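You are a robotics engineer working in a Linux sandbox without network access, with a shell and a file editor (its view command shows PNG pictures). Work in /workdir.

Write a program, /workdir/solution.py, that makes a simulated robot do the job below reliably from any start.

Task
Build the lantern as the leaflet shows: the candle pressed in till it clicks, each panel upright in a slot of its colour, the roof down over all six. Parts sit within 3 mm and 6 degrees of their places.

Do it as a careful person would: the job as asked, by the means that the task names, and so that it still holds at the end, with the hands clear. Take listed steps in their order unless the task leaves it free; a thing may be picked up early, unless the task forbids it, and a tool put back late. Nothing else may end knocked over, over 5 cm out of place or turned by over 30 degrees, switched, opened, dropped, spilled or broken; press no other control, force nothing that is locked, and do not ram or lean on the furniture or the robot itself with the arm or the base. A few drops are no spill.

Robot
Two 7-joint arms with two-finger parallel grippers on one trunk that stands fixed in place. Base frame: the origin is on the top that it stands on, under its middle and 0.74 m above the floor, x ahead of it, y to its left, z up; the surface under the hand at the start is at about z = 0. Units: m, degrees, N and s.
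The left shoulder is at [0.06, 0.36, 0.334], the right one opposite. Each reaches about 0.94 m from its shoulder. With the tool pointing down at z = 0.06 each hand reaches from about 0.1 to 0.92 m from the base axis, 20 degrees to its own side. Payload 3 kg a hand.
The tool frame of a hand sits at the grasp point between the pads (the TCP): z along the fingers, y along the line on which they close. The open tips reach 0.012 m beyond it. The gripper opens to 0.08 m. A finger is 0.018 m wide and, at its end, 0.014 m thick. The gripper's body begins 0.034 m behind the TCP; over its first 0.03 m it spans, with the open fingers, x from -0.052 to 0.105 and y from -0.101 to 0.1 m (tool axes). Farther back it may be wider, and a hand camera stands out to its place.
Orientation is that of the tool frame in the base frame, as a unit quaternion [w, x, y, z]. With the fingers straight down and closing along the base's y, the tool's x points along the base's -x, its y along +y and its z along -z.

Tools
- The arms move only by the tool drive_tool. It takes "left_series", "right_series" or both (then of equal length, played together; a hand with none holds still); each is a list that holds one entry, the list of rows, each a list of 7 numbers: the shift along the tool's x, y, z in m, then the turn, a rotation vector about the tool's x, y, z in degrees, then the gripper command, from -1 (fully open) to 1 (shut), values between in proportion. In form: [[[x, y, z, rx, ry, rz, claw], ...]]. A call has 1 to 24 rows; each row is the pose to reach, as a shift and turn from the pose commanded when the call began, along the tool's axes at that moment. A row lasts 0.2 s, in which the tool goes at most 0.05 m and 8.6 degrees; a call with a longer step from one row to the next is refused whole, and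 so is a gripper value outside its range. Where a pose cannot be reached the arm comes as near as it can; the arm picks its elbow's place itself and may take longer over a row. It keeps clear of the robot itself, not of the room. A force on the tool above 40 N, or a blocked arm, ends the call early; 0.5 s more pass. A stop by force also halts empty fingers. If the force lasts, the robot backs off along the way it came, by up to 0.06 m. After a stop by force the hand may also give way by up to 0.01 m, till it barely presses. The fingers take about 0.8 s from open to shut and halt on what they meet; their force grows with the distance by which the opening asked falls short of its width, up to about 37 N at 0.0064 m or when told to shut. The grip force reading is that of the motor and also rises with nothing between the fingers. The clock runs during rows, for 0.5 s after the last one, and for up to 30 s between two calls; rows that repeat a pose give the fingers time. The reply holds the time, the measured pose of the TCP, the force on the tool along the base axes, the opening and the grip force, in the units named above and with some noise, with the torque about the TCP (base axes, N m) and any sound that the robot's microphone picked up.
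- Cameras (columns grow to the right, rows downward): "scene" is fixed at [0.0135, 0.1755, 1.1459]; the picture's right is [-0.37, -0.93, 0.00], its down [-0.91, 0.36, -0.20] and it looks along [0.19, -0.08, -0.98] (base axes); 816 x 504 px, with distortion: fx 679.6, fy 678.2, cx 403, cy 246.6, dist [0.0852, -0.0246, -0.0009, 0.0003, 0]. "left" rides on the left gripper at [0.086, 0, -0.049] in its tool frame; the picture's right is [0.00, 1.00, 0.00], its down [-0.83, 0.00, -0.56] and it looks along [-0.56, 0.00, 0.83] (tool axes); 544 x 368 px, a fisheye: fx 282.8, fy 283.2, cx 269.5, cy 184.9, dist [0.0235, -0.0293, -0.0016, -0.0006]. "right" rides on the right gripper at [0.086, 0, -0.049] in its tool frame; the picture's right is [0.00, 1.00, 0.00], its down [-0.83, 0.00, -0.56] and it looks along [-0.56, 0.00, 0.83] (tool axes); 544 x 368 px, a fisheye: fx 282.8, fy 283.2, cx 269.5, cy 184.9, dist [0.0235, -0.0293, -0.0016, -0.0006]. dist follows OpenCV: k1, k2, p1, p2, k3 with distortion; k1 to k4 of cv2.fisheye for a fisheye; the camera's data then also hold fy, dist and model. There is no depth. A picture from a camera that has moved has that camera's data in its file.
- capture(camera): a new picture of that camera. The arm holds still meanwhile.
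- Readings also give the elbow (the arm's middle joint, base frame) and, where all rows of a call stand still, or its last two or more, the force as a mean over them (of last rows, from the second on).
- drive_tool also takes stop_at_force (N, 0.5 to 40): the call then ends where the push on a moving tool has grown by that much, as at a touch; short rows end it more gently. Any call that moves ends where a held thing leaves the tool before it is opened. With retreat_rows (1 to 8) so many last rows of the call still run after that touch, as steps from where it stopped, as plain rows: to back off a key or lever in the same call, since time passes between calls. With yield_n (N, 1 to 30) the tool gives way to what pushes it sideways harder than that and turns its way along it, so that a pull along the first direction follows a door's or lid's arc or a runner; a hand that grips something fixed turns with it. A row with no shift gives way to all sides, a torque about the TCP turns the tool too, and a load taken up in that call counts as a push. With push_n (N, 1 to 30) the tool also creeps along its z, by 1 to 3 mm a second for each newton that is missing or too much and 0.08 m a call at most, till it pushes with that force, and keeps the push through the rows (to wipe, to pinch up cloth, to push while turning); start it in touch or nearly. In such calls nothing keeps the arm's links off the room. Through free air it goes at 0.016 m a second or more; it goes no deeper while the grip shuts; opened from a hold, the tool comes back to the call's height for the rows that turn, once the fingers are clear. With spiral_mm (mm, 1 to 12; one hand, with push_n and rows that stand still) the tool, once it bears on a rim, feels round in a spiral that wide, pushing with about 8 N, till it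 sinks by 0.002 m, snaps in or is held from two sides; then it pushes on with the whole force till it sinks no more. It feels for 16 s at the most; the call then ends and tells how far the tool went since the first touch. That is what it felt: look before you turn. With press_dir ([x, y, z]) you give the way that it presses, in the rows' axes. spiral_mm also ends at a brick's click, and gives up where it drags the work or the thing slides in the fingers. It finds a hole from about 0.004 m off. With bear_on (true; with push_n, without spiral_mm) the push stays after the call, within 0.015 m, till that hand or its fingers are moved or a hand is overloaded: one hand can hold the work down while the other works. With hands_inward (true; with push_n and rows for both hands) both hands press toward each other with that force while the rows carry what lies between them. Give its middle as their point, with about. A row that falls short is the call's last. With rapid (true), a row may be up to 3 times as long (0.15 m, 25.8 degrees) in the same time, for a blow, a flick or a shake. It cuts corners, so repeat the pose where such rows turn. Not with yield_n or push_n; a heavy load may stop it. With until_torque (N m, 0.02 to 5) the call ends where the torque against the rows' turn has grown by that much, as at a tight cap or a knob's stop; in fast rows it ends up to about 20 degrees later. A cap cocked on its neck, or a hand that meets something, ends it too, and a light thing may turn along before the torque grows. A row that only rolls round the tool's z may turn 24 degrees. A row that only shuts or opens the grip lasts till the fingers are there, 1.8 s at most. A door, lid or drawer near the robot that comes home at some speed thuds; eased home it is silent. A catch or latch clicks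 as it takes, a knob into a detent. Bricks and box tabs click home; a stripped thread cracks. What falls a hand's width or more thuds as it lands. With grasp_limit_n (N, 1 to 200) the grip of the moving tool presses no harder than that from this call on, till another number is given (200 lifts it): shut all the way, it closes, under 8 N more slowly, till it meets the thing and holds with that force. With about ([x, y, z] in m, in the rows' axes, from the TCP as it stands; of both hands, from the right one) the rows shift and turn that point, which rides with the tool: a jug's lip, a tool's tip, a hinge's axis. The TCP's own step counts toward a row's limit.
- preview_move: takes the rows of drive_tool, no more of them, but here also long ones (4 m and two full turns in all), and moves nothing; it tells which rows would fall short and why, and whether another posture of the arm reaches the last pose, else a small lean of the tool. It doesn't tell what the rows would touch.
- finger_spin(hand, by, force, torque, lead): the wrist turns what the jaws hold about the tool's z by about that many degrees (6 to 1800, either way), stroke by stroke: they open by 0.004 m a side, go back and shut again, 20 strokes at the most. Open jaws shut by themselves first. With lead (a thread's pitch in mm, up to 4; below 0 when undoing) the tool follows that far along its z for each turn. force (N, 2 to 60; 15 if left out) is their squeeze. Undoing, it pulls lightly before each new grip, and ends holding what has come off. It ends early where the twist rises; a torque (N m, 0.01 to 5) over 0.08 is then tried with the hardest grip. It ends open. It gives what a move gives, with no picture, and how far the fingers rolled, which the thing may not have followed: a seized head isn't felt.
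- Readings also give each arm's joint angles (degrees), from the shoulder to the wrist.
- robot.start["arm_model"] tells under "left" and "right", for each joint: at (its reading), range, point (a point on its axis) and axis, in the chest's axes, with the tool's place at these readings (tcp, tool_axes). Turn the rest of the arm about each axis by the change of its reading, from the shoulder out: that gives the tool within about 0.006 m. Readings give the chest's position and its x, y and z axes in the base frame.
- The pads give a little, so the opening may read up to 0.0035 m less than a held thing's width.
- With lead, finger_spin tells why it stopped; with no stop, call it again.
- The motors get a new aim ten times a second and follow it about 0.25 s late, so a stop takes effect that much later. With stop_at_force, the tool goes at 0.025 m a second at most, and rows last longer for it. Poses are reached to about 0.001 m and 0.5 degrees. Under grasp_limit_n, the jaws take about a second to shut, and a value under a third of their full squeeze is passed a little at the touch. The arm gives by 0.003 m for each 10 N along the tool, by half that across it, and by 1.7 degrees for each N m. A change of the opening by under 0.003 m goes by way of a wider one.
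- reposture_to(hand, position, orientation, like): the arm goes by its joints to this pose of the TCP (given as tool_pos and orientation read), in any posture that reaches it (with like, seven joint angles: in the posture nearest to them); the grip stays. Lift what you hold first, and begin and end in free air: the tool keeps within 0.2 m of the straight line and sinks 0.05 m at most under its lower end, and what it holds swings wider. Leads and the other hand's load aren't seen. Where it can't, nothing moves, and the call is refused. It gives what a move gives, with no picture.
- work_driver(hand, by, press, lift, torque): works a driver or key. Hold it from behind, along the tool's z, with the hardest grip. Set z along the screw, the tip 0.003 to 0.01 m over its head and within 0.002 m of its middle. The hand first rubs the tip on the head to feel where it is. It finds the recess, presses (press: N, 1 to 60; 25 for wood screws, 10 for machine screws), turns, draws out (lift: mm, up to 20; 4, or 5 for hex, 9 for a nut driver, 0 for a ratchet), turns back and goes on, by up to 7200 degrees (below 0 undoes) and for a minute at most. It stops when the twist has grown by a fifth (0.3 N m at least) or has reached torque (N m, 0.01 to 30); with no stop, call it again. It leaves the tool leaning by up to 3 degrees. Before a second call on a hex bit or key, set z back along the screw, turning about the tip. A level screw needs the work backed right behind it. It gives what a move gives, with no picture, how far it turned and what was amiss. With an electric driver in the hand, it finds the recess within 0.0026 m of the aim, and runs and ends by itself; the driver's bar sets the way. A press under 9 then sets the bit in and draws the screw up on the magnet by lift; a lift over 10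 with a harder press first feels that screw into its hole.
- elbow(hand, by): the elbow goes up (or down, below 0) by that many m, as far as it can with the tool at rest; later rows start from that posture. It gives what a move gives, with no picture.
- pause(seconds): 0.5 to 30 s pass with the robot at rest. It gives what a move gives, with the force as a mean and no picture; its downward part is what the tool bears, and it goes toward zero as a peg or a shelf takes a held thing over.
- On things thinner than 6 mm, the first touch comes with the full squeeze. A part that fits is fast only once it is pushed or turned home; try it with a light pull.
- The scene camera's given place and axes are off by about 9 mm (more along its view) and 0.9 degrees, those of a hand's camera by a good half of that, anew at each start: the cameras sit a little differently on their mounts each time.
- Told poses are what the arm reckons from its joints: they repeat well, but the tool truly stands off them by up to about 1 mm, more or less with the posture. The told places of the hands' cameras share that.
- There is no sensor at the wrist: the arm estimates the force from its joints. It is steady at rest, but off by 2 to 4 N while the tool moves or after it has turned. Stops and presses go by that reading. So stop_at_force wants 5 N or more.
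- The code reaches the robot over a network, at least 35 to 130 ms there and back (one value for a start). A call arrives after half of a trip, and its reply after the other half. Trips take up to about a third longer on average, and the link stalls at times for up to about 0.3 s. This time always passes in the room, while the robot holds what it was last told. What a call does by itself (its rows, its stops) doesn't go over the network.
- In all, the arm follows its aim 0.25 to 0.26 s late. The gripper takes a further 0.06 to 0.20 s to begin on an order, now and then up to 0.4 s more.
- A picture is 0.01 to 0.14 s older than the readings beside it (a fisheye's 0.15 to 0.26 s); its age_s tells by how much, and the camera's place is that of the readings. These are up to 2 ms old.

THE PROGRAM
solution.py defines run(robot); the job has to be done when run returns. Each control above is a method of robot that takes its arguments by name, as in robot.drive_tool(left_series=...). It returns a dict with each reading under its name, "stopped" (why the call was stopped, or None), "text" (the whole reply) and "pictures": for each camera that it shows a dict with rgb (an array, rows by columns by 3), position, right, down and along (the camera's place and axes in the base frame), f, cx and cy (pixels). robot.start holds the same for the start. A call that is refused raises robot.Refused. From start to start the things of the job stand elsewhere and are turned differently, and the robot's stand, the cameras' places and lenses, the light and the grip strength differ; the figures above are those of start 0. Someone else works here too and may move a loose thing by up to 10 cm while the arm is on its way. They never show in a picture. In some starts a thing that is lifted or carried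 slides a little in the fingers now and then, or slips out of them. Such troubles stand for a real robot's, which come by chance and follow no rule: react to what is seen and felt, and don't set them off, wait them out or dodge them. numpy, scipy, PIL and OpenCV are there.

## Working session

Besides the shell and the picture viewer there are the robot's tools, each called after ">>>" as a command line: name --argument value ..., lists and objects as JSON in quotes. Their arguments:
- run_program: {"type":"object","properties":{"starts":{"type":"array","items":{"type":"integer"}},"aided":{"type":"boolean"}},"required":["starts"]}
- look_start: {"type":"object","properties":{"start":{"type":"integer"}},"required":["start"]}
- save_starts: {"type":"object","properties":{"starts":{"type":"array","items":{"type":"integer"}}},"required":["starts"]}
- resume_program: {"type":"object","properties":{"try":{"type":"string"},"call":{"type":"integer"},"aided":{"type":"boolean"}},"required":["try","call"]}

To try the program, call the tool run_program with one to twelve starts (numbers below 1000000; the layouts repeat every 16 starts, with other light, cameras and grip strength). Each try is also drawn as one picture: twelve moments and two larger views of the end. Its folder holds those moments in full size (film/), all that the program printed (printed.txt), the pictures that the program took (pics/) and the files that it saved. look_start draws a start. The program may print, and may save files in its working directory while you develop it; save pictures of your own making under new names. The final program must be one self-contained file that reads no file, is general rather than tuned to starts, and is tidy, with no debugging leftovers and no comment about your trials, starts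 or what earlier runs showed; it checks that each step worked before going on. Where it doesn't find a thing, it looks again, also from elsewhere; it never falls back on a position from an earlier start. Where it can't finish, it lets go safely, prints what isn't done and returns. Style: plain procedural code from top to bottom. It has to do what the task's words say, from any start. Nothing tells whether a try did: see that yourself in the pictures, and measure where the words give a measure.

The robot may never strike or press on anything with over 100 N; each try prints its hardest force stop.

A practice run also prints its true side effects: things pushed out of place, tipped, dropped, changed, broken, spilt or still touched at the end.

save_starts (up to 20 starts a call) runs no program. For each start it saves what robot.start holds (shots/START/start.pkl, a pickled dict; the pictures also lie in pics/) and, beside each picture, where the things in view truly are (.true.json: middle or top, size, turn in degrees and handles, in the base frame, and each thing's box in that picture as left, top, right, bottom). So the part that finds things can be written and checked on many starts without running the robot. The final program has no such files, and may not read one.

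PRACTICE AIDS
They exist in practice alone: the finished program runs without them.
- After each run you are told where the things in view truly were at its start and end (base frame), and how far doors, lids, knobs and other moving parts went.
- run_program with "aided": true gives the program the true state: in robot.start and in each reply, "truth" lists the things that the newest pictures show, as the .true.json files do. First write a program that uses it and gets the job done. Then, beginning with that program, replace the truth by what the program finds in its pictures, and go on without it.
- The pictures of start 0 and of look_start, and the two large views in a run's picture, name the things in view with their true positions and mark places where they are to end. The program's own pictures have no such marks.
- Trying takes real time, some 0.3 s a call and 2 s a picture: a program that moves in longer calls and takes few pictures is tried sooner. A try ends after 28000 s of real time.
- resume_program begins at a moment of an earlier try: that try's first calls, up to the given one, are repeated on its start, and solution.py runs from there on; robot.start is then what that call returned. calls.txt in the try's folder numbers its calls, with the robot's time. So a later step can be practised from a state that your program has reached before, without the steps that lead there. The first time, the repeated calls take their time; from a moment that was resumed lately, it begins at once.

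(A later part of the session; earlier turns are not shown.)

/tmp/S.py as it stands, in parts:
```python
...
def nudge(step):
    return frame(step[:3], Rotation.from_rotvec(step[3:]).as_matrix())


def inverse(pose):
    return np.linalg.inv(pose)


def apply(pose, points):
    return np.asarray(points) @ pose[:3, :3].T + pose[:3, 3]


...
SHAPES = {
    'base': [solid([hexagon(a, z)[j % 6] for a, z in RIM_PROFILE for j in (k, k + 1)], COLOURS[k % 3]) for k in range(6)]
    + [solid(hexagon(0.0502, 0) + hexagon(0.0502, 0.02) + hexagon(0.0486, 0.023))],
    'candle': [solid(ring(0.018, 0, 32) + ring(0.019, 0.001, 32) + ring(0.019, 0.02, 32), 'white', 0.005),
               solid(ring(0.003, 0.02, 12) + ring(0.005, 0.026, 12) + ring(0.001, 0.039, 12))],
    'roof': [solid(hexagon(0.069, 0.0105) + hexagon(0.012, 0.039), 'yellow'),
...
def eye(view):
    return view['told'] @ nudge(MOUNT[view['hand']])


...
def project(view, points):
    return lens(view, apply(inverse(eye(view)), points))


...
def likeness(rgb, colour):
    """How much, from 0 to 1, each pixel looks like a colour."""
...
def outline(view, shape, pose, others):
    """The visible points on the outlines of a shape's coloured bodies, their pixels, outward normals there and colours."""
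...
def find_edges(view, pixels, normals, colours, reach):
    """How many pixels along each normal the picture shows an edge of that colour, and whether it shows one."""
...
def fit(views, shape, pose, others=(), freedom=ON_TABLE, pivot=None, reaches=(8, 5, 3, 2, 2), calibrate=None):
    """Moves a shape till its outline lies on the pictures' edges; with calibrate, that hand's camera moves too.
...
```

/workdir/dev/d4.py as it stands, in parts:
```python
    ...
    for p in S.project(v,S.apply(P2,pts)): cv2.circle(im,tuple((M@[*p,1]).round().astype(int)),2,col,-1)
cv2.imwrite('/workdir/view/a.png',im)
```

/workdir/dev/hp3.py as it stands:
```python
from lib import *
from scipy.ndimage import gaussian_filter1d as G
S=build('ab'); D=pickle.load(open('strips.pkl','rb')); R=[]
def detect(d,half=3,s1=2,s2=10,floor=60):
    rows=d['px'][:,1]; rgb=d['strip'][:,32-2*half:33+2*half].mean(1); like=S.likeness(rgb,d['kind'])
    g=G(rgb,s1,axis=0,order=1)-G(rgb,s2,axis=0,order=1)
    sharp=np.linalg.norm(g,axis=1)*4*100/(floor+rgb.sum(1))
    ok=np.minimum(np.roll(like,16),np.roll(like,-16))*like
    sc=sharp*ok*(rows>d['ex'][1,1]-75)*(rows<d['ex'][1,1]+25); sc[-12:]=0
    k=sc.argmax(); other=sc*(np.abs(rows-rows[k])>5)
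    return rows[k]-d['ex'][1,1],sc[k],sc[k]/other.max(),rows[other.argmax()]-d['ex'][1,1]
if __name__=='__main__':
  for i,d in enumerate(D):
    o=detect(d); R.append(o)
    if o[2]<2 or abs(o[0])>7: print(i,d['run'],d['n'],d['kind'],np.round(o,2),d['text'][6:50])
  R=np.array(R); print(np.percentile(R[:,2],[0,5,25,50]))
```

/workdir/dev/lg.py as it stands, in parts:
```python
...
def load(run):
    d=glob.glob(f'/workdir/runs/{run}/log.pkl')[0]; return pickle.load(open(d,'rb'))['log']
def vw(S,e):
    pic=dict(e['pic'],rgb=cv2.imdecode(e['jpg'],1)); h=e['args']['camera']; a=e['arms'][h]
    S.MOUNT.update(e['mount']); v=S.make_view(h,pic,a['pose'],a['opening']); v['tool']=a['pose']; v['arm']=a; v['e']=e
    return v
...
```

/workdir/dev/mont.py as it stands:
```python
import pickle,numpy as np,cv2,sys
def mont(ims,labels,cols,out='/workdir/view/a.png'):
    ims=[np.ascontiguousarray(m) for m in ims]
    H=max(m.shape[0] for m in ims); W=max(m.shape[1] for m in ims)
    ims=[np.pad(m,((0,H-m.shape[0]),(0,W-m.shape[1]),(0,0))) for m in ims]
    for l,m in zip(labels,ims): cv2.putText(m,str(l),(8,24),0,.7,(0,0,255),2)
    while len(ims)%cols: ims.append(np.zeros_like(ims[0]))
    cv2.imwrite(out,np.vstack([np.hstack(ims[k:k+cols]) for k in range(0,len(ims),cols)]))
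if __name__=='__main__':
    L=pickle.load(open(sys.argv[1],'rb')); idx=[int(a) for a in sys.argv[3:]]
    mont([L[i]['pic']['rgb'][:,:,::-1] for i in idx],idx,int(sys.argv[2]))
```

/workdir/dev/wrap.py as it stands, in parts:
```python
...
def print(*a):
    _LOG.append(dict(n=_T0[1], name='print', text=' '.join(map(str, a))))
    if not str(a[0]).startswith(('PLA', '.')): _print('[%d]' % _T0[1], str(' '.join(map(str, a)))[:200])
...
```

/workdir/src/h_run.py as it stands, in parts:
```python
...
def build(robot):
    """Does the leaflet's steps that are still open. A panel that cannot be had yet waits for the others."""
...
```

```bash
cd /workdir/dev; cat > hp4.py <<'E'
from lg import *
from scipy.optimize import least_squares
from scipy.ndimage import gaussian_filter1d as G
S=build('abcdef'); H=pickle.load(open('held.pkl','rb')); D=pickle.load(open('strips.pkl','rb'))
from hp3 import detect
def curve(i):
    r,e,t=H[i]; v=vw(S,e); ld=v['arm']['load']; tool=v['tool']; kind=ld['kind']; d=D[i]
    pose,sh=S.fit([v],S.SHAPES[kind],tool@ld['in_hand'],freedom=S.ACROSS_PADS,pivot=tool,reaches=(6,4,3,2))
    near=0.027*np.sign(S.apply(S.inverse(pose),S.eye(v)[:3,3])[0])
    rows=d['px'][:,1]; rgb=d['strip'][:,30:35].mean(1); like=S.likeness(rgb,kind); rows=rows[4:-4]
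    change = np.linalg.norm(rgb[8:] - rgb[:-8], axis=1); covered = np.convolve(like, np.ones(120) / 120)[119:][8:]
    ex=d['ex'][:,1]
    tip=rows[(change * covered ** 2 * (1.1 - like[:-8]) / (1 + ((rows - ex[0]) / 40) ** 2) * (rows < ex[1] - 60)).argmax()]
    corners=np.array([[near,0,0],[near,0,.115]])
    moved = lambda slip: tool @ S.nudge([0, 0, slip[0], 0, slip[1], 0]) @ S.inverse(tool) @ pose
    out=[]
    for dr in np.arange(-64,17,4):
        slip = least_squares(lambda slip: S.project(v, S.apply(moved(slip), corners))[:, 1] - [tip,ex[1]+dr], [0, 0], x_scale=[0.001, 0.01]).x
        P,sh=S.fit([v],S.SHAPES[kind],moved(slip),freedom=S.ACROSS_PADS,pivot=tool,reaches=(3,2))
        pts,uv,n,col=S.outline(v,S.SHAPES[kind],P,[]); off,found=S.find_edges(v,uv,n,col,2)
        m=uv[:,1]>ex[1]-70
        out.append((dr,sh[0],np.mean((found*np.exp(-off**2/2/.7**2))[m]),np.sum((found*np.exp(-off**2/2/.7**2)-.3)[m])))
    return np.array(out)
if __name__=='__main__':
  import multiprocessing as mp
  with mp.Pool(4) as p: C=p.map(curve,range(len(H)))
  pickle.dump(C,open('curves.pkl','wb'))
  for i,(c,d) in enumerate(zip(C,D)):
    o=detect(d); b=[c[c[:,k].argmax(),0] for k in (1,2,3)]
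    if max(abs(x-o[0]) for x in b)>7: print(i,d['run'],d['n'],np.round(o,1),b)
E
time OMP_NUM_THREADS=1 python hp4.py
```

```text
2 018_start4 89 [-1.8  3.2  7.7 12. ] [np.float64(-48.0), np.float64(0.0), np.float64(0.0)]
6 018_start4 183 [ 4.9  3.2  3.7 10.4] [np.float64(12.0), np.float64(8.0), np.float64(4.0)]
7 018_start4 209 [ -1.4   4.5  11.  -68.4] [np.float64(-12.0), np.float64(4.0), np.float64(4.0)]
8 018_start5 120 [-2.2  3.7  3.6  5.3] [np.float64(16.0), np.float64(16.0), np.float64(16.0)]
9 018_start5 145 [ 0.9  2.7  5.4 -8.9] [np.float64(16.0), np.float64(0.0), np.float64(0.0)]
10 018_start5 166 [  3.3   1.9   1.7 -46. ] [np.float64(16.0), np.float64(4.0), np.float64(4.0)]
11 018_start5 187 [  1.1   1.7   2.3 -52.4] [np.float64(16.0), np.float64(12.0), np.float64(12.0)]
12 018_start5 210 [ -0.8   1.7   3.3 -43.5] [np.float64(16.0), np.float64(12.0), np.float64(12.0)]
13 018_start5 236 [ -1.8   3.3   2.9 -70.5] [np.float64(0.0), np.float64(16.0), np.float64(16.0)]
14 018_start8 88 [ -2.6   3.3   6.2 -53.3] [np.float64(12.0), np.float64(12.0), np.float64(12.0)]
17 018_start8 156 [ 4.4  4.6  4.6 -0.9] [np.float64(-4.0), np.float64(8.0), np.float64(-4.0)]
19 018_start8 206 [-1.3  5.3  5.6  4. ] [np.float64(12.0), np.float64(16.0), np.float64(16.0)]
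20 018_start9 92 [-3.5  4.2  8.2 18.5] [np.float64(0.0), np.float64(16.0), np.float64(16.0)]
21 018_start9 117 [-0.   3.8  4.   5.2] [np.float64(8.0), np.float64(16.0), np.float64(16.0)]
22 018_start9 142 [ -2.    2.6   3.  -53.3] [np.float64(-4.0), np.float64(16.0), np.float64(16.0)]
23 018_start9 167 [-0.9  1.4  1.7  4.4] [np.float64(-24.0), np.float64(0.0), np.float64(0.0)]
24 018_start9 188 [-2.1  2.9  5.6  4.9] [np.float64(4.0), np.float64(16.0), np.float64(16.0)]
25 018_start9 211 [ -2.4   4.3   5.2 -14.2] [np.float64(12.0), np.float64(16.0), np.float64(16.0)]
27 020_start11 118 [-1.9  2.3  3.9 20.6] [np.float64(-12.0), np.float64(-4.0), np.float64(-4.0)]
29 020_start11 247 [ 0.2  4.   5.9 -5.1] [np.float64(-12.0), np.float64(0.0), np.float64(0.0)]
31 020_start11 293 [-0.2  1.5  2.1  7. ] [np.float64(4.0), np.float64(12.0), np.float64(8.0)]
35 020_start12 215 [ -2.3   2.5   2.8 -19.3] [np.float64(-12.0), np.float64(0.0), np.float64(0.0)]
38 020_start14 82 [-3.4  4.3  5.4  1.9] [np.float64(8.0), np.float64(4.0), np.float64(0.0)]
43 020_start14 318 [-5.2  2.2  2.5 20. ] [np.float64(4.0), np.float64(0.0), np.float64(0.0)]
45 020_start2 182 [ 3.8  2.4  4.9 -3.5] [np.float64(16.0), np.float64(16.0), np.float64(16.0)]
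46 020_start2 206 [-3.7  2.   1.7  6.8] [np.float64(8.0), np.float64(16.0), np.float64(0.0)]
47 020_start2 227 [ 4.4  2.8  3.7 13.4] [np.float64(4.0), np.float64(16.0), np.float64(16.0)]
48 020_start2 250 [-0.4  1.5  1.3 -5.6] [np.float64(16.0), np.float64(16.0), np.float64(16.0)]
49 020_start2 272 [  3.4   1.8   1.9 -39.1] [np.float64(4.0), np.float64(12.0), np.float64(12.0)]
50 020_start6 151 [0.6 3.2 7.2 8.9] [np.float64(8.0), np.float64(8.0), np.float64(8.0)]
51 020_start6 175 [  4.9   2.3   7.5 -11.9] [np.float64(16.0), np.float64(12.0), np.float64(12.0)]
52 020_start6 256 [  3.8   1.4   3.4 -65. ] [np.float64(4.0), np.float64(12.0), np.float64(12.0)]
53 020_start6 279 [8.6 2.6 5.  2.1] [np.float64(16.0), np.float64(16.0), np.float64(16.0)]
54 020_start6 286 [ 5.2  2.9  7.7 -1.3] [np.float64(16.0), np.float64(8.0), np.float64(8.0)]
55 020_start6 307 [ 5.9  2.4  7.9 14.1] [np.float64(8.0), np.float64(16.0), np.float64(16.0)]
56 020_start7 153 [ 3.8  2.7  4.4 14.3] [np.float64(-4.0), np.float64(4.0), np.float64(0.0)]
57 020_start7 176 [ -4.4   1.8   3.6 -30.1] [np.float64(-4.0), np.float64(4.0), np.float64(0.0)]
61 020_start7 296 [ 5.6  4.5  5.5 -0.7] [np.float64(-4.0), np.float64(0.0), np.float64(0.0)]
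62 022_start100 86 [ 2.5  3.2  3.3 16.5] [np.float64(12.0), np.float64(4.0), np.float64(4.0)]
63 022_start100 107 [ 2.3  3.6  5.1 21.5] [np.float64(16.0), np.float64(8.0), np.float64(8.0)]
64 022_start100 130 [ -3.3   4.5   6.4 -17.1] [np.float64(16.0), np.float64(16.0), np.float64(12.0)]
65 022_start100 155 [ 2.   3.9  6.4 -5.5] [np.float64(16.0), np.float64(16.0), np.float64(16.0)]
67 022_start100 206 [  0.8   4.5   7.9 -47. ] [np.float64(16.0), np.float64(16.0), np.float64(16.0)]
68 022_start101 96 [-6.2  3.2  3.6 21.8] [np.float64(-24.0), np.float64(-12.0), np.float64(-12.0)]
72 022_start101 187 [-11.1   3.1   1.  -44.6] [np.float64(-64.0), np.float64(-16.0), np.float64(-24.0)]
74 022_start101 201 [-54.3   3.3   3.6   0.7] [np.float64(-48.0), np.float64(-36.0), np.float64(-36.0)]
75 022_start101 208 [-44.5   2.6   1.8  -3. ] [np.float64(-36.0), np.float64(-44.0), np.float64(-40.0)]
76 022_start101 215 [-42.9   2.9   1.5   0.9] [np.float64(-64.0), np.float64(-24.0), np.float64(-24.0)]
77 022_start101 222 [-41.6   2.1   2.2  14.7] [np.float64(-40.0), np.float64(-24.0), np.float64(-36.0)]
78 022_start101 229 [-45.2   2.7   2.   -0.7] [np.float64(-36.0), np.float64(-20.0), np.float64(-20.0)]
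79 022_start101 236 [-41.2   3.8   5.5 -51.7] [np.float64(-32.0), np.float64(-20.0), np.float64(-20.0)]
80 022_start102 80 [ 5.1  5.1  9.  24.6] [np.float64(-56.0), np.float64(8.0), np.float64(8.0)]
81 022_start102 104 [-12.    2.    3.9  18.8] [np.float64(0.0), np.float64(12.0), np.float64(12.0)]
82 022_start102 126 [-4.8  1.7  2.3 21.9] [np.float64(12.0), np.float64(12.0), np.float64(12.0)]
83 022_start102 149 [ -9.8   3.7   6.3 -15.1] [np.float64(4.0), np.float64(16.0), np.float64(16.0)]
84 022_start102 170 [-2.2  1.6  3.4  5.1] [np.float64(12.0), np.float64(16.0), np.float64(12.0)]
86 022_start103 79 [ 3.3  2.6  5.6 17.1] [np.float64(12.0), np.float64(8.0), np.float64(8.0)]
87 022_start103 86 [-0.   2.5  3.8 22.2] [np.float64(12.0), np.float64(4.0), np.float64(4.0)]
90 022_start103 155 [0.5 1.1 1.3 7.3] [np.float64(12.0), np.float64(8.0), np.float64(8.0)]
92 022_start103 202 [-4.4  3.3  3.6  1.1] [np.float64(8.0), np.float64(4.0), np.float64(4.0)]
99 022_start105 89 [-2.5  3.6  5.8  3.8] [np.float64(12.0), np.float64(16.0), np.float64(16.0)]
100 022_start105 114 [ -3.    2.5   3.5 -29. ] [np.float64(4.0), np.float64(16.0), np.float64(16.0)]
101 022_start105 139 [ 0.4  3.3  3.3 16.4] [np.float64(8.0), np.float64(16.0), np.float64(16.0)]
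103 022_start105 185 [  6.8   2.2   3.7 -74.9] [np.float64(12.0), np.float64(16.0), np.float64(16.0)]
104 022_start105 208 [  2.2   3.1   3.7 -19. ] [np.float64(12.0), np.float64(12.0), np.float64(12.0)]
105 023_start101 40 [-1.3  5.7  5.6 12.2] [np.float64(-16.0), np.float64(-4.0), np.float64(-4.0)]
109 024_start106 137 [ 3.8  2.4  3.4 17.1] [np.float64(12.0), np.float64(16.0), np.float64(16.0)]
110 024_start106 159 [  1.7   3.4   7.3 -43.3] [np.float64(16.0), np.float64(16.0), np.float64(-16.0)]
114 024_start107 122 [-1.7  2.5  3.2  7. ] [np.float64(16.0), np.float64(-4.0), np.float64(-4.0)]
119 024_start108 71 [ 4.5  4.1  6.4 -0.8] [np.float64(-64.0), np.float64(-64.0), np.float64(-64.0)]
121 024_start108 113 [ 2.3  3.9  8.2 23.3] [np.float64(-60.0), np.float64(0.0), np.float64(0.0)]
122 024_start108 140 [-4.7  2.3  3.1  0.8] [np.float64(-4.0), np.float64(-48.0), np.float64(0.0)]
123 024_start108 165 [-2.5  4.4  3.8  2.8] [np.float64(-52.0), np.float64(4.0), np.float64(4.0)]
124 024_start108 189 [0.8 3.9 8.2 6.5] [np.float64(4.0), np.float64(-64.0), np.float64(-64.0)]
125 024_start109 101 [-1.3  5.1  8.7 21.9] [np.float64(0.0), np.float64(16.0), np.float64(16.0)]
127 024_start109 144 [-3.8  5.6 11.8 -9.1] [np.float64(4.0), np.float64(0.0), np.float64(0.0)]
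131 024_start110 81 [-1.4  3.4  4.2  3.9] [np.float64(8.0), np.float64(0.0), np.float64(0.0)]
135 024_start110 146 [ -3.8   0.6   1.2 -37.1] [np.float64(-36.0), np.float64(-36.0), np.float64(-36.0)]
136 024_start110 153 [-18.2   0.6   1.1 -11.9] [np.float64(-40.0), np.float64(-40.0), np.float64(-40.0)]
137 024_start110 179 [-25.2   3.4   1.3 -65.9] [np.float64(-64.0), np.float64(-64.0), np.float64(-64.0)]
138 024_start110 203 [ -0.9   4.9   3.1 -34.6] [np.float64(-36.0), np.float64(-36.0), np.float64(-36.0)]
139 024_start110 228 [ -1.1   2.1   1.2 -36.4] [np.float64(-40.0), np.float64(-36.0), np.float64(-36.0)]
141 024_start110 276 [-38.5   0.5   1.2 -52. ] [np.float64(-60.0), np.float64(-60.0), np.float64(-60.0)]
142 024_start110 284 [  0.6   0.7   2.1 -64.1] [np.float64(-32.0), np.float64(-40.0), np.float64(-40.0)]
143 024_start110 310 [  2.8   0.6   1.3 -14.2] [np.float64(-16.0), np.float64(-16.0), np.float64(-16.0)]
146 024_start110 331 [ 4.6  2.4  3.5 23.4] [np.float64(-4.0), np.float64(-4.0), np.float64(-4.0)]
149 024_start110 352 [-0.4  3.8  4.1  4.9] [np.float64(-16.0), np.float64(-4.0), np.float64(-4.0)]
150 024_start110 359 [ 0.4  3.5  5.4 22.9] [np.float64(-8.0), np.float64(-8.0), np.float64(-8.0)]
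152 024_start111 119 [-1.9  1.9  2.2  7.3] [np.float64(8.0), np.float64(8.0), np.float64(8.0)]
153 024_start111 143 [-3.4  3.2  2.3 23.6] [np.float64(4.0), np.float64(16.0), np.float64(16.0)]
154 024_start111 164 [-0.6  3.2  4.2  6.4] [np.float64(16.0), np.float64(4.0), np.float64(4.0)]
155 024_start111 187 [ 0.3  3.2  3.7 -5. ] [np.float64(8.0), np.float64(8.0), np.float64(8.0)]
156 024_start111 212 [ -2.3   1.    2.  -48.3] [np.float64(-44.0), np.float64(-8.0), np.float64(-8.0)]
real	0m16.584s
user	0m31.211s
sys	0m0.578s
```

```bash
cd /workdir/dev; cat > hp5.py <<'E'
from lib import *
from scipy.ndimage import gaussian_filter1d as G
import matplotlib; matplotlib.use('Agg'); import matplotlib.pyplot as plt
S=build('ab'); D=pickle.load(open('strips.pkl','rb')); R=[]
def cues(d,half=3,s1=2,s2=10,floor=60):
    rows=d['px'][:,1]; st=d['strip']; rgb=st[:,32-2*half:33+2*half].mean(1); like=S.likeness(rgb,d['kind'])
    g=G(rgb,s1,axis=0,order=1)-G(rgb,s2,axis=0,order=1)
    sharp=np.linalg.norm(g,axis=1)*4*100/(floor+rgb.sum(1))
    ok=np.minimum(np.roll(like,16),np.roll(like,-16))*like
    ch=st-st.mean(2,keepdims=True); c=rgb-rgb.mean(1,keepdims=True)
    alpha=(ch*c[:,None]).sum(2)/((c*c).sum(1)[:,None]+30)
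    w=alpha.clip(0,1)[:,8:-8].sum(1)*.5
    return rows-d['ex'][1,1],sharp*ok,w,np.linalg.norm(c,axis=1)
if __name__=='__main__':
    idx=[int(a) for a in sys.argv[1:]]
    fig,ax=plt.subplots(6,4,figsize=(18,13))
    for a,i in zip(ax.ravel(),idx):
        r,s,w,c=cues(D[i]); m=r>-90
        a.plot(r[m],s[m]*3,r[m],w[m],r[m],c[m]/10); a.set_title(str(i)); a.set_ylim(0,22)
    plt.tight_layout(); plt.savefig('/workdir/view/a.png',dpi=90)
E
python hp5.py 0 1 10 23 46 48 49 69 72 76 90 95 102 132 133 134 135 136 137 138 139 141 142 156
```

```text
Traceback (most recent call last):
  File "/workdir/dev/hp5.py", line 3, in <module>
    import matplotlib; matplotlib.use('Agg'); import matplotlib.pyplot as plt
    ^^^^^^^^^^^^^^^^^
ModuleNotFoundError: No module named 'matplotlib'
```

View /workdir/view/a.png

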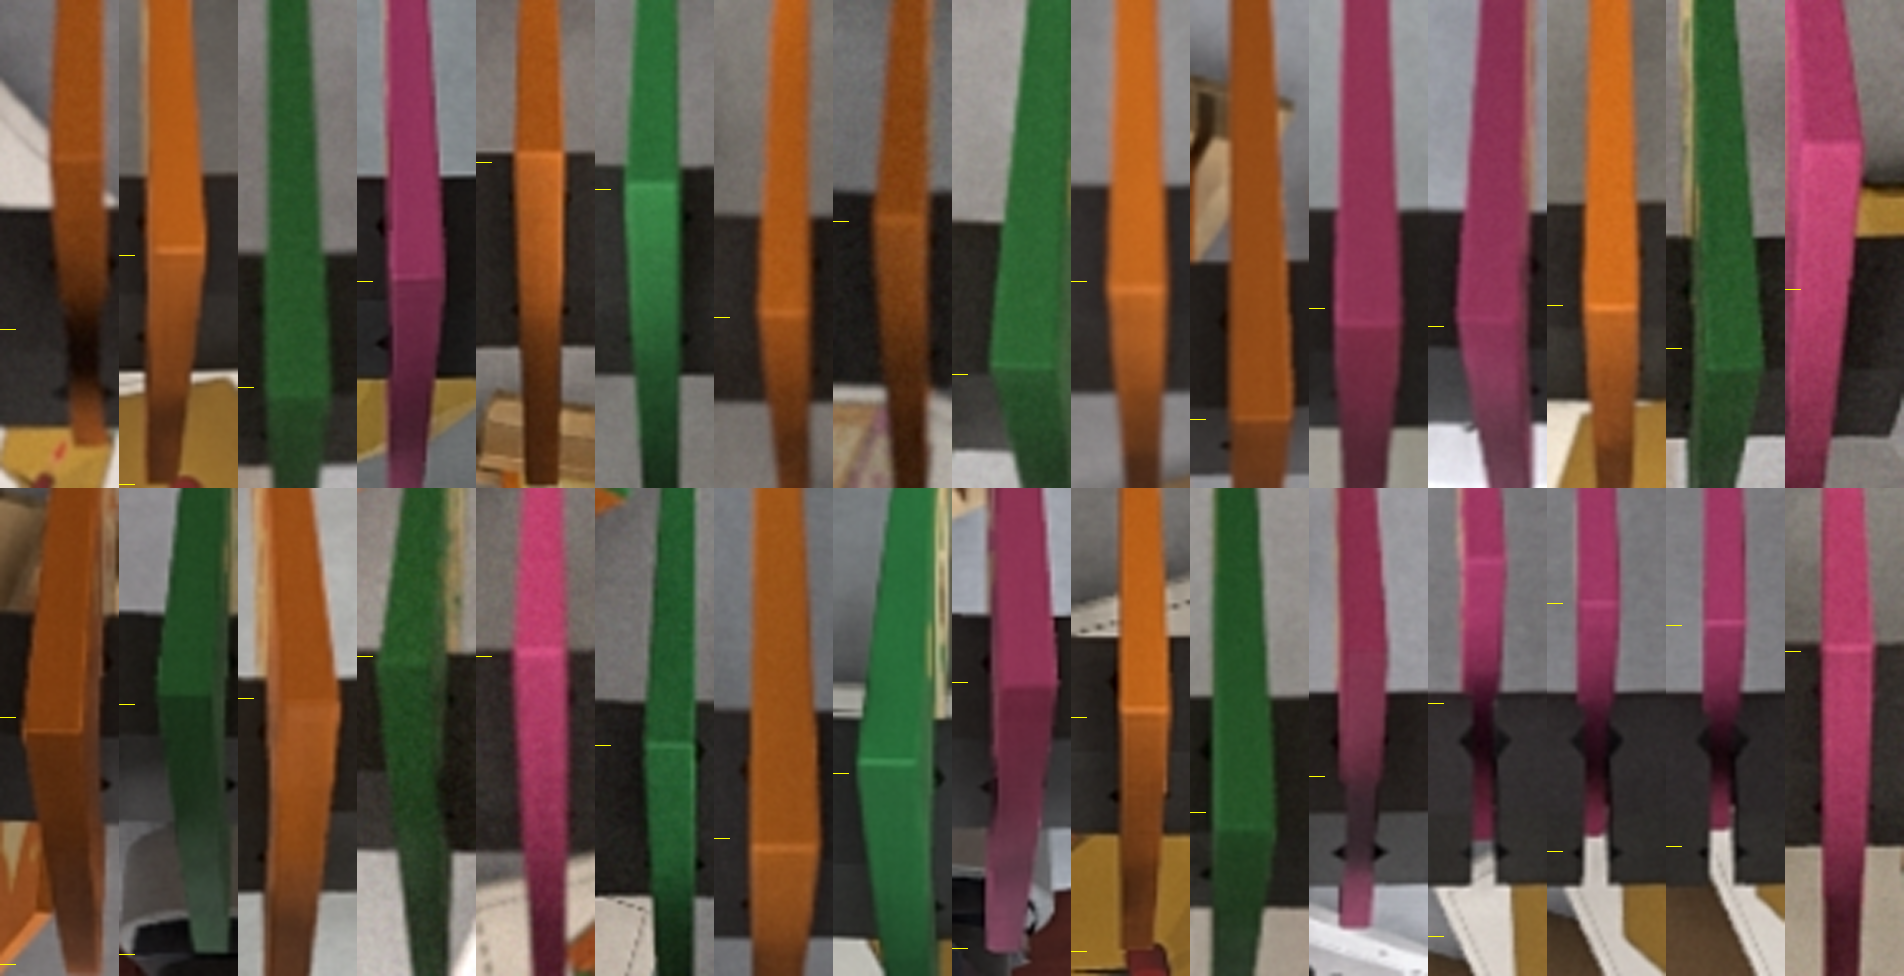

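```bash
cd /workdir/dev; python - <<'E'
s=open('hp5.py').read()
s=s.replace("import matplotlib; matplotlib.use('Agg'); import matplotlib.pyplot as plt\n","")
s=s[:s.index("    fig,ax")]+"""    ims=[]
    for i in idx:
        r,s,w,c=cues(D[i]); m=r>-90; im=np.full((200,400,3),255,np.uint8); cv2.line(im,(270,0),(270,200),(200,200,200))
        for y,col in((s*3,(255,0,0)),(w,(0,0,255)),(c/10,(0,160,0))):
            cv2.polylines(im,[np.stack([(r[m]+90)*3,199-9*y[m]],1).astype(np.int32)],False,col)
        ims.append(im)
    mont(ims,idx,4)
"""
open('hp5.py','w').write(s)
E
python hp5.py 0 1 10 23 46 48 49 69 72 76 90 95 102 132 133 134 135 136 137 138 139 141 142 156
```

```text
(no output)
```

View /workdir/view/a.png

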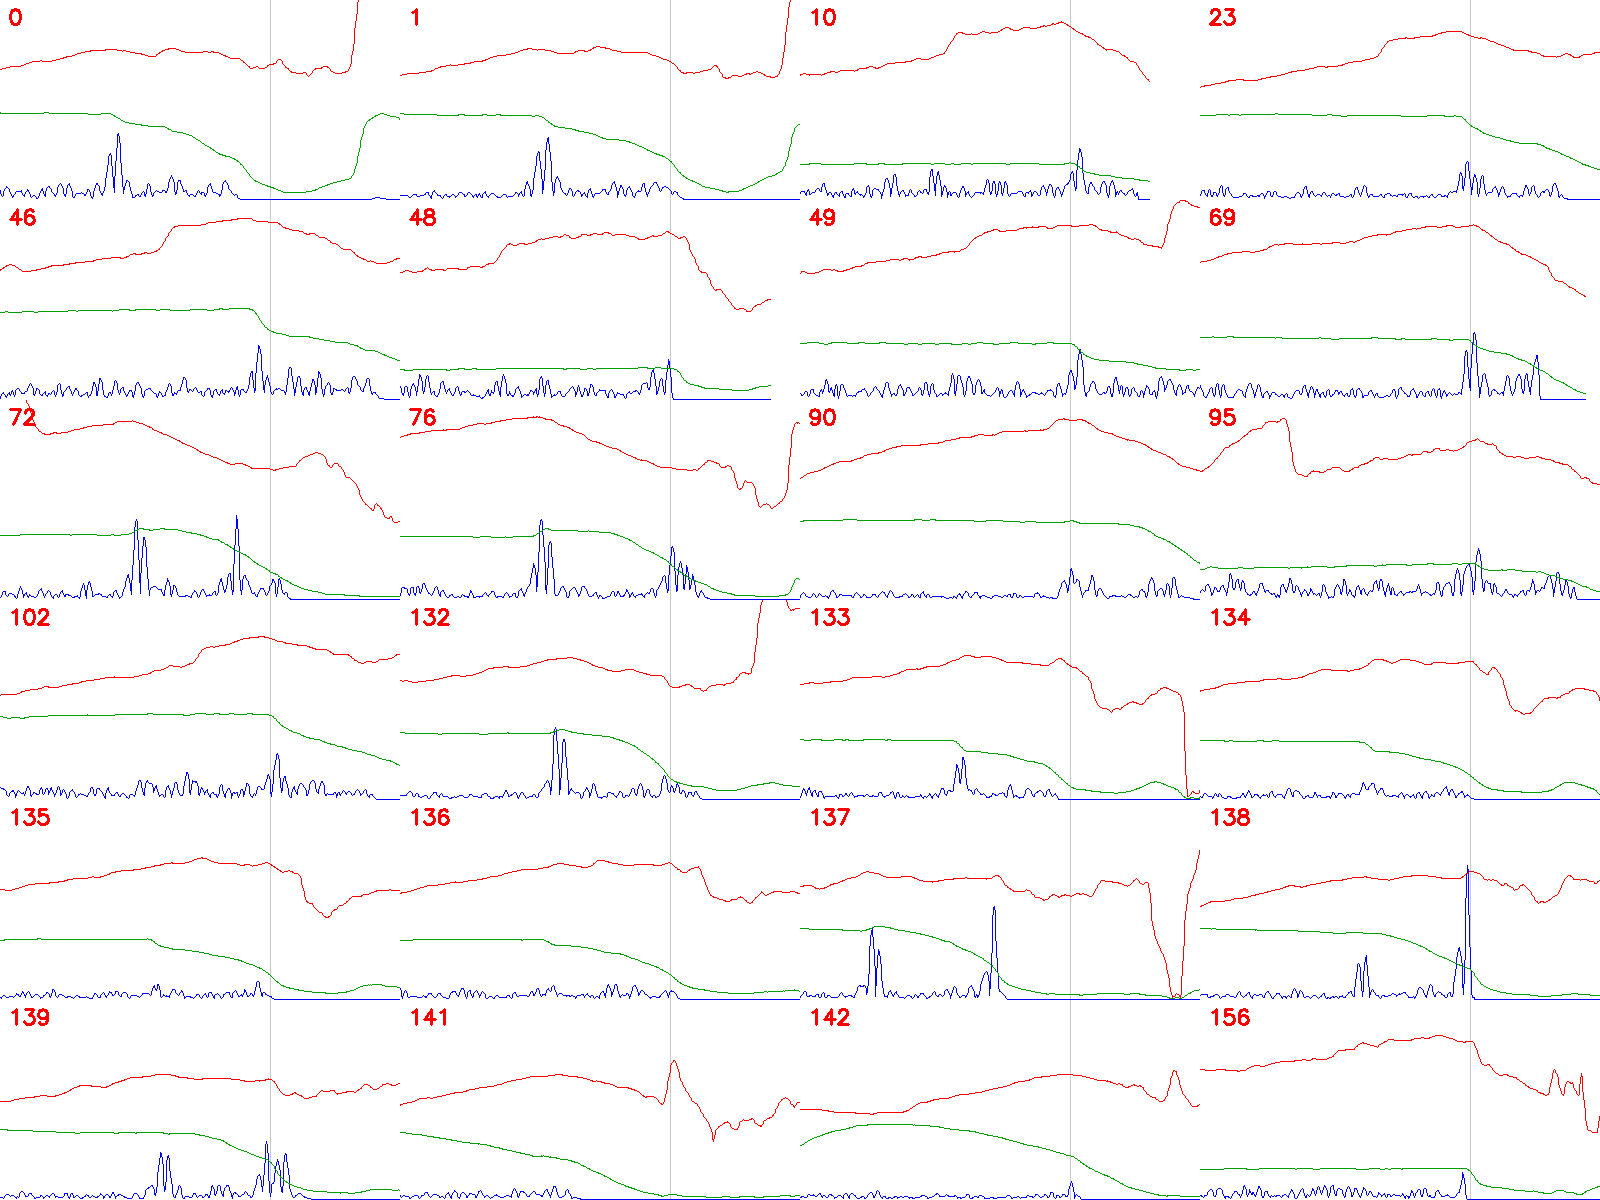

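```bash
cd /workdir/dev; cat > hp6.py <<'E'
from lib import *
from numpy.lib.stride_tricks import sliding_window_view as W
from hp3 import detect,D,S
def det(d,B=30,A=4,floor=1.0,half=3,gap=1.0):
    rows=d['px'][:,1]; rgb=d['strip'][:,32-2*half:33+2*half:2].mean(1); like=S.likeness(rgb,d['kind'])
    b,a,g=int(B*4),int(A*4),int(gap*4)
    w=W(rgb,b+g+a,axis=0); bef,aft=w[...,:b],w[...,b+g:]
    step=np.linalg.norm(aft-bef[...,-24:].mean(2,keepdims=True),axis=1).mean(1)
    sc=step/(floor+np.linalg.norm(bef.std(2),axis=1))*W(like,b+g+a)[:,:b].mean(1)**2
    r=rows[b+g:len(rows)-a+1]-d['ex'][1,1]
    sc=sc*(r>-80)*(r<30)
    k=sc.argmax(); other=sc*(np.abs(r-r[k])>6)
    return r[k],sc[k],sc[k]/other.max(),r[other.argmax()]
if __name__=='__main__':
  ref=np.array([detect(d)[0] for d in D]); ref[[72,135,136,137,138,139]]=[-44.6,-37.1,-41,-65.9,-34.6,-36.4]; use=np.ones(len(D),bool); use[[141,142,143]]=0
  for B in (20,30,45):
   for A in (2,3,5):
    for floor in (.3,1,2):
     R=np.array([det(d,B,A,floor) for d in D]); e=(R[:,0]-ref)[use]
     print(B,A,floor,'bad',np.where(use)[0][np.abs(e)>4],'bias',np.median(e).round(1),'sd',e[np.abs(e)<=4].std().round(2),'ratio',np.percentile(R[use,2],[0,3,10,50]).round(2))
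E
python hp6.py
```

```text
20 2 0.3 bad [ 40  70 118 138] bias 0.0 sd 1.37 ratio [1.12 1.52 2.08 5.03]
20 2 1 bad [ 40  48  57  70  84 118 138 156] bias 0.2 sd 1.23 ratio [1.22 1.45 1.94 4.52]
20 2 2 bad [ 40  48  57  70  84 118 129 136 138 156] bias 0.2 sd 1.24 ratio [1.08 1.41 1.72 3.95]
20 3 0.3 bad [ 40  57  70 118 129 138] bias -0.2 sd 1.43 ratio [1.08 1.49 1.83 4.63]
20 3 1 bad [ 40  57  70  94 118 129 138] bias 0.0 sd 1.42 ratio [1.15 1.53 1.79 4.17]
20 3 2 bad [ 31  40  48  57  60  70  84  94 118 129 136 138] bias 0.0 sd 1.34 ratio [1.02 1.37 1.62 3.43]
20 5 0.3 bad [ 17  29  40  57  60  70 118 129 138 146] bias -0.5 sd 1.23 ratio [1.01 1.43 1.87 4.29]
20 5 1 bad [ 17  31  40  57  60  70 118 129 138 146] bias -0.2 sd 1.37 ratio [1.08 1.37 1.72 3.64]
20 5 2 bad [ 17  31  40  57  60  70  84 118 129 136 138 139] bias 0.0 sd 1.33 ratio [1.02 1.23 1.45 3.1 ]
30 2 0.3 bad [ 31  48  57 129 138] bias 0.2 sd 1.33 ratio [1.28 1.54 2.34 5.12]
30 2 1 bad [ 31  48  57  84 129 138 156] bias 0.2 sd 1.26 ratio [1.07 1.42 2.11 4.98]
30 2 2 bad [ 31  40  48  57  70  84  94 129 136 138 156] bias 0.5 sd 1.23 ratio [1.05 1.4  1.9  4.37]
30 3 0.3 bad [ 31  57  94 129 138] bias 0.0 sd 1.46 ratio [1.21 1.43 2.04 5.2 ]
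30 3 1 bad [ 31  48  57  84  94 129 138] bias 0.0 sd 1.37 ratio [1.01 1.35 2.   4.81]
30 3 2 bad [ 31  40  48  57  60  70  84  94 118 129 136 138 156] bias 0.2 sd 1.29 ratio [1.02 1.23 1.75 4.13]
30 5 0.3 bad [ 17  31  57  60 129 138] bias -0.2 sd 1.37 ratio [1.13 1.31 1.88 4.5 ]
30 5 1 bad [ 17  31  40  57  60  70 129 138] bias -0.1 sd 1.37 ratio [1.   1.29 1.67 4.05]
30 5 2 bad [ 17  31  40  57  60  70  84  94 118 129 136 138] bias 0.0 sd 1.3 ratio [1.05 1.19 1.38 3.52]
45 2 0.3 bad [ 31  48  57  84 129 138 156] bias 0.2 sd 1.25 ratio [1.16 1.49 1.96 5.34]
45 2 1 bad [ 31  48  57  84  94 129 138 156] bias 0.5 sd 1.24 ratio [1.09 1.41 1.94 5.37]
45 2 2 bad [ 31  40  48  57  70  84  94 129 136 138 156] bias 0.5 sd 1.2 ratio [1.02 1.3  1.8  4.62]
45 3 0.3 bad [ 31  48  57  84  94 129 138] bias 0.2 sd 1.35 ratio [1.12 1.36 1.88 5.23]
45 3 1 bad [ 31  48  57  84  94 129 138 156] bias 0.2 sd 1.3 ratio [1.06 1.19 1.66 4.69]
45 3 2 bad [ 31  40  48  57  60  70  84  94 129 136 138 139 144 156] bias 0.2 sd 1.26 ratio [1.01 1.09 1.51 4.24]
45 5 0.3 bad [ 17  31  57  60  84  94 129 138 139] bias 0.0 sd 1.25 ratio [1.04 1.21 1.51 4.75]
45 5 1 bad [ 17  31  48  57  60  84  94 129 138 139 148] bias 0.0 sd 1.21 ratio [1.01 1.1  1.41 3.96]
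45 5 2 bad [ 17  31  40  48  57  60  70  84  94 129 136 138 139 144 145 148] bias 0.2 sd 1.22 ratio [1.01 1.12 1.29 3.34]
```

```bash
cd /workdir/dev; cat > hp7.py <<'E'
from hp6 import *
for i in (31,40,48,57,70,84,118,129,136,138,156): print(i,D[i]['run'],D[i]['n'],D[i]['kind'],np.round(det(D[i],30,2,.3),1),np.round(detect(D[i]),1))
ims=[]
for i in (31,40,48,57,70,84,118,129,136,138,156):
    d=D[i]; r=d['px'][:,1]-d['ex'][1,1]; m=(r>-90)&(r<40)
    im=cv2.resize(np.clip(d['strip'][m][:,:,::-1]*1.4,0,255).astype(np.uint8),None,fx=2,fy=1.5)
    for v,c in((det(d,30,2,.3)[0],(0,0,255)),(detect(d)[0],(0,255,255))):
        y=int((v+90)*6); cv2.line(im,(0,y),(20,y),c,2)
    ims.append(im)
mont(ims,(31,40,48,57,70,84,118,129,136,138,156),11)
E
python hp7.py
```

```text
31 020_start11 293 pink [  4.5   5.9   2.6 -27.2] [-0.2  1.5  2.1  7. ]
40 020_start14 128 green [-0.3  6.7  1.3 24.2] [-1.3  2.8  2.7  7.7]
48 020_start2 250 green [  3.9  18.6   9.9 -36.4] [-0.4  1.5  1.3 -5.6]
57 020_start7 176 pink [  0.1   4.1   1.8 -22.6] [ -4.4   1.8   3.6 -30.1]
70 022_start101 142 green [ 7.4  8.7  1.4 27.7] [  6.7   2.8   2.4 -28.6]
84 022_start102 170 pink [  1.8   7.8   4.  -76.9] [-2.2  1.6  3.4  5.1]
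118 024_start107 217 green [ 0.4 10.4  2.3 25.7] [ 2.7  4.9  5.  19.7]
129 024_start109 191 pink [  3.3   4.8   2.  -23.2] [-1.7  1.7  2.7 20.3]
136 024_start110 153 pink [-39.2   3.9   1.5 -11.2] [-18.2   0.6   1.1 -11.9]
138 024_start110 203 pink [  0.1   4.5   1.5 -36.6] [ -0.9   4.9   3.1 -34.6]
156 024_start111 212 green [ 1.7 17.6  9.7 -9.8] [ -2.3   1.    2.  -48.3]
```

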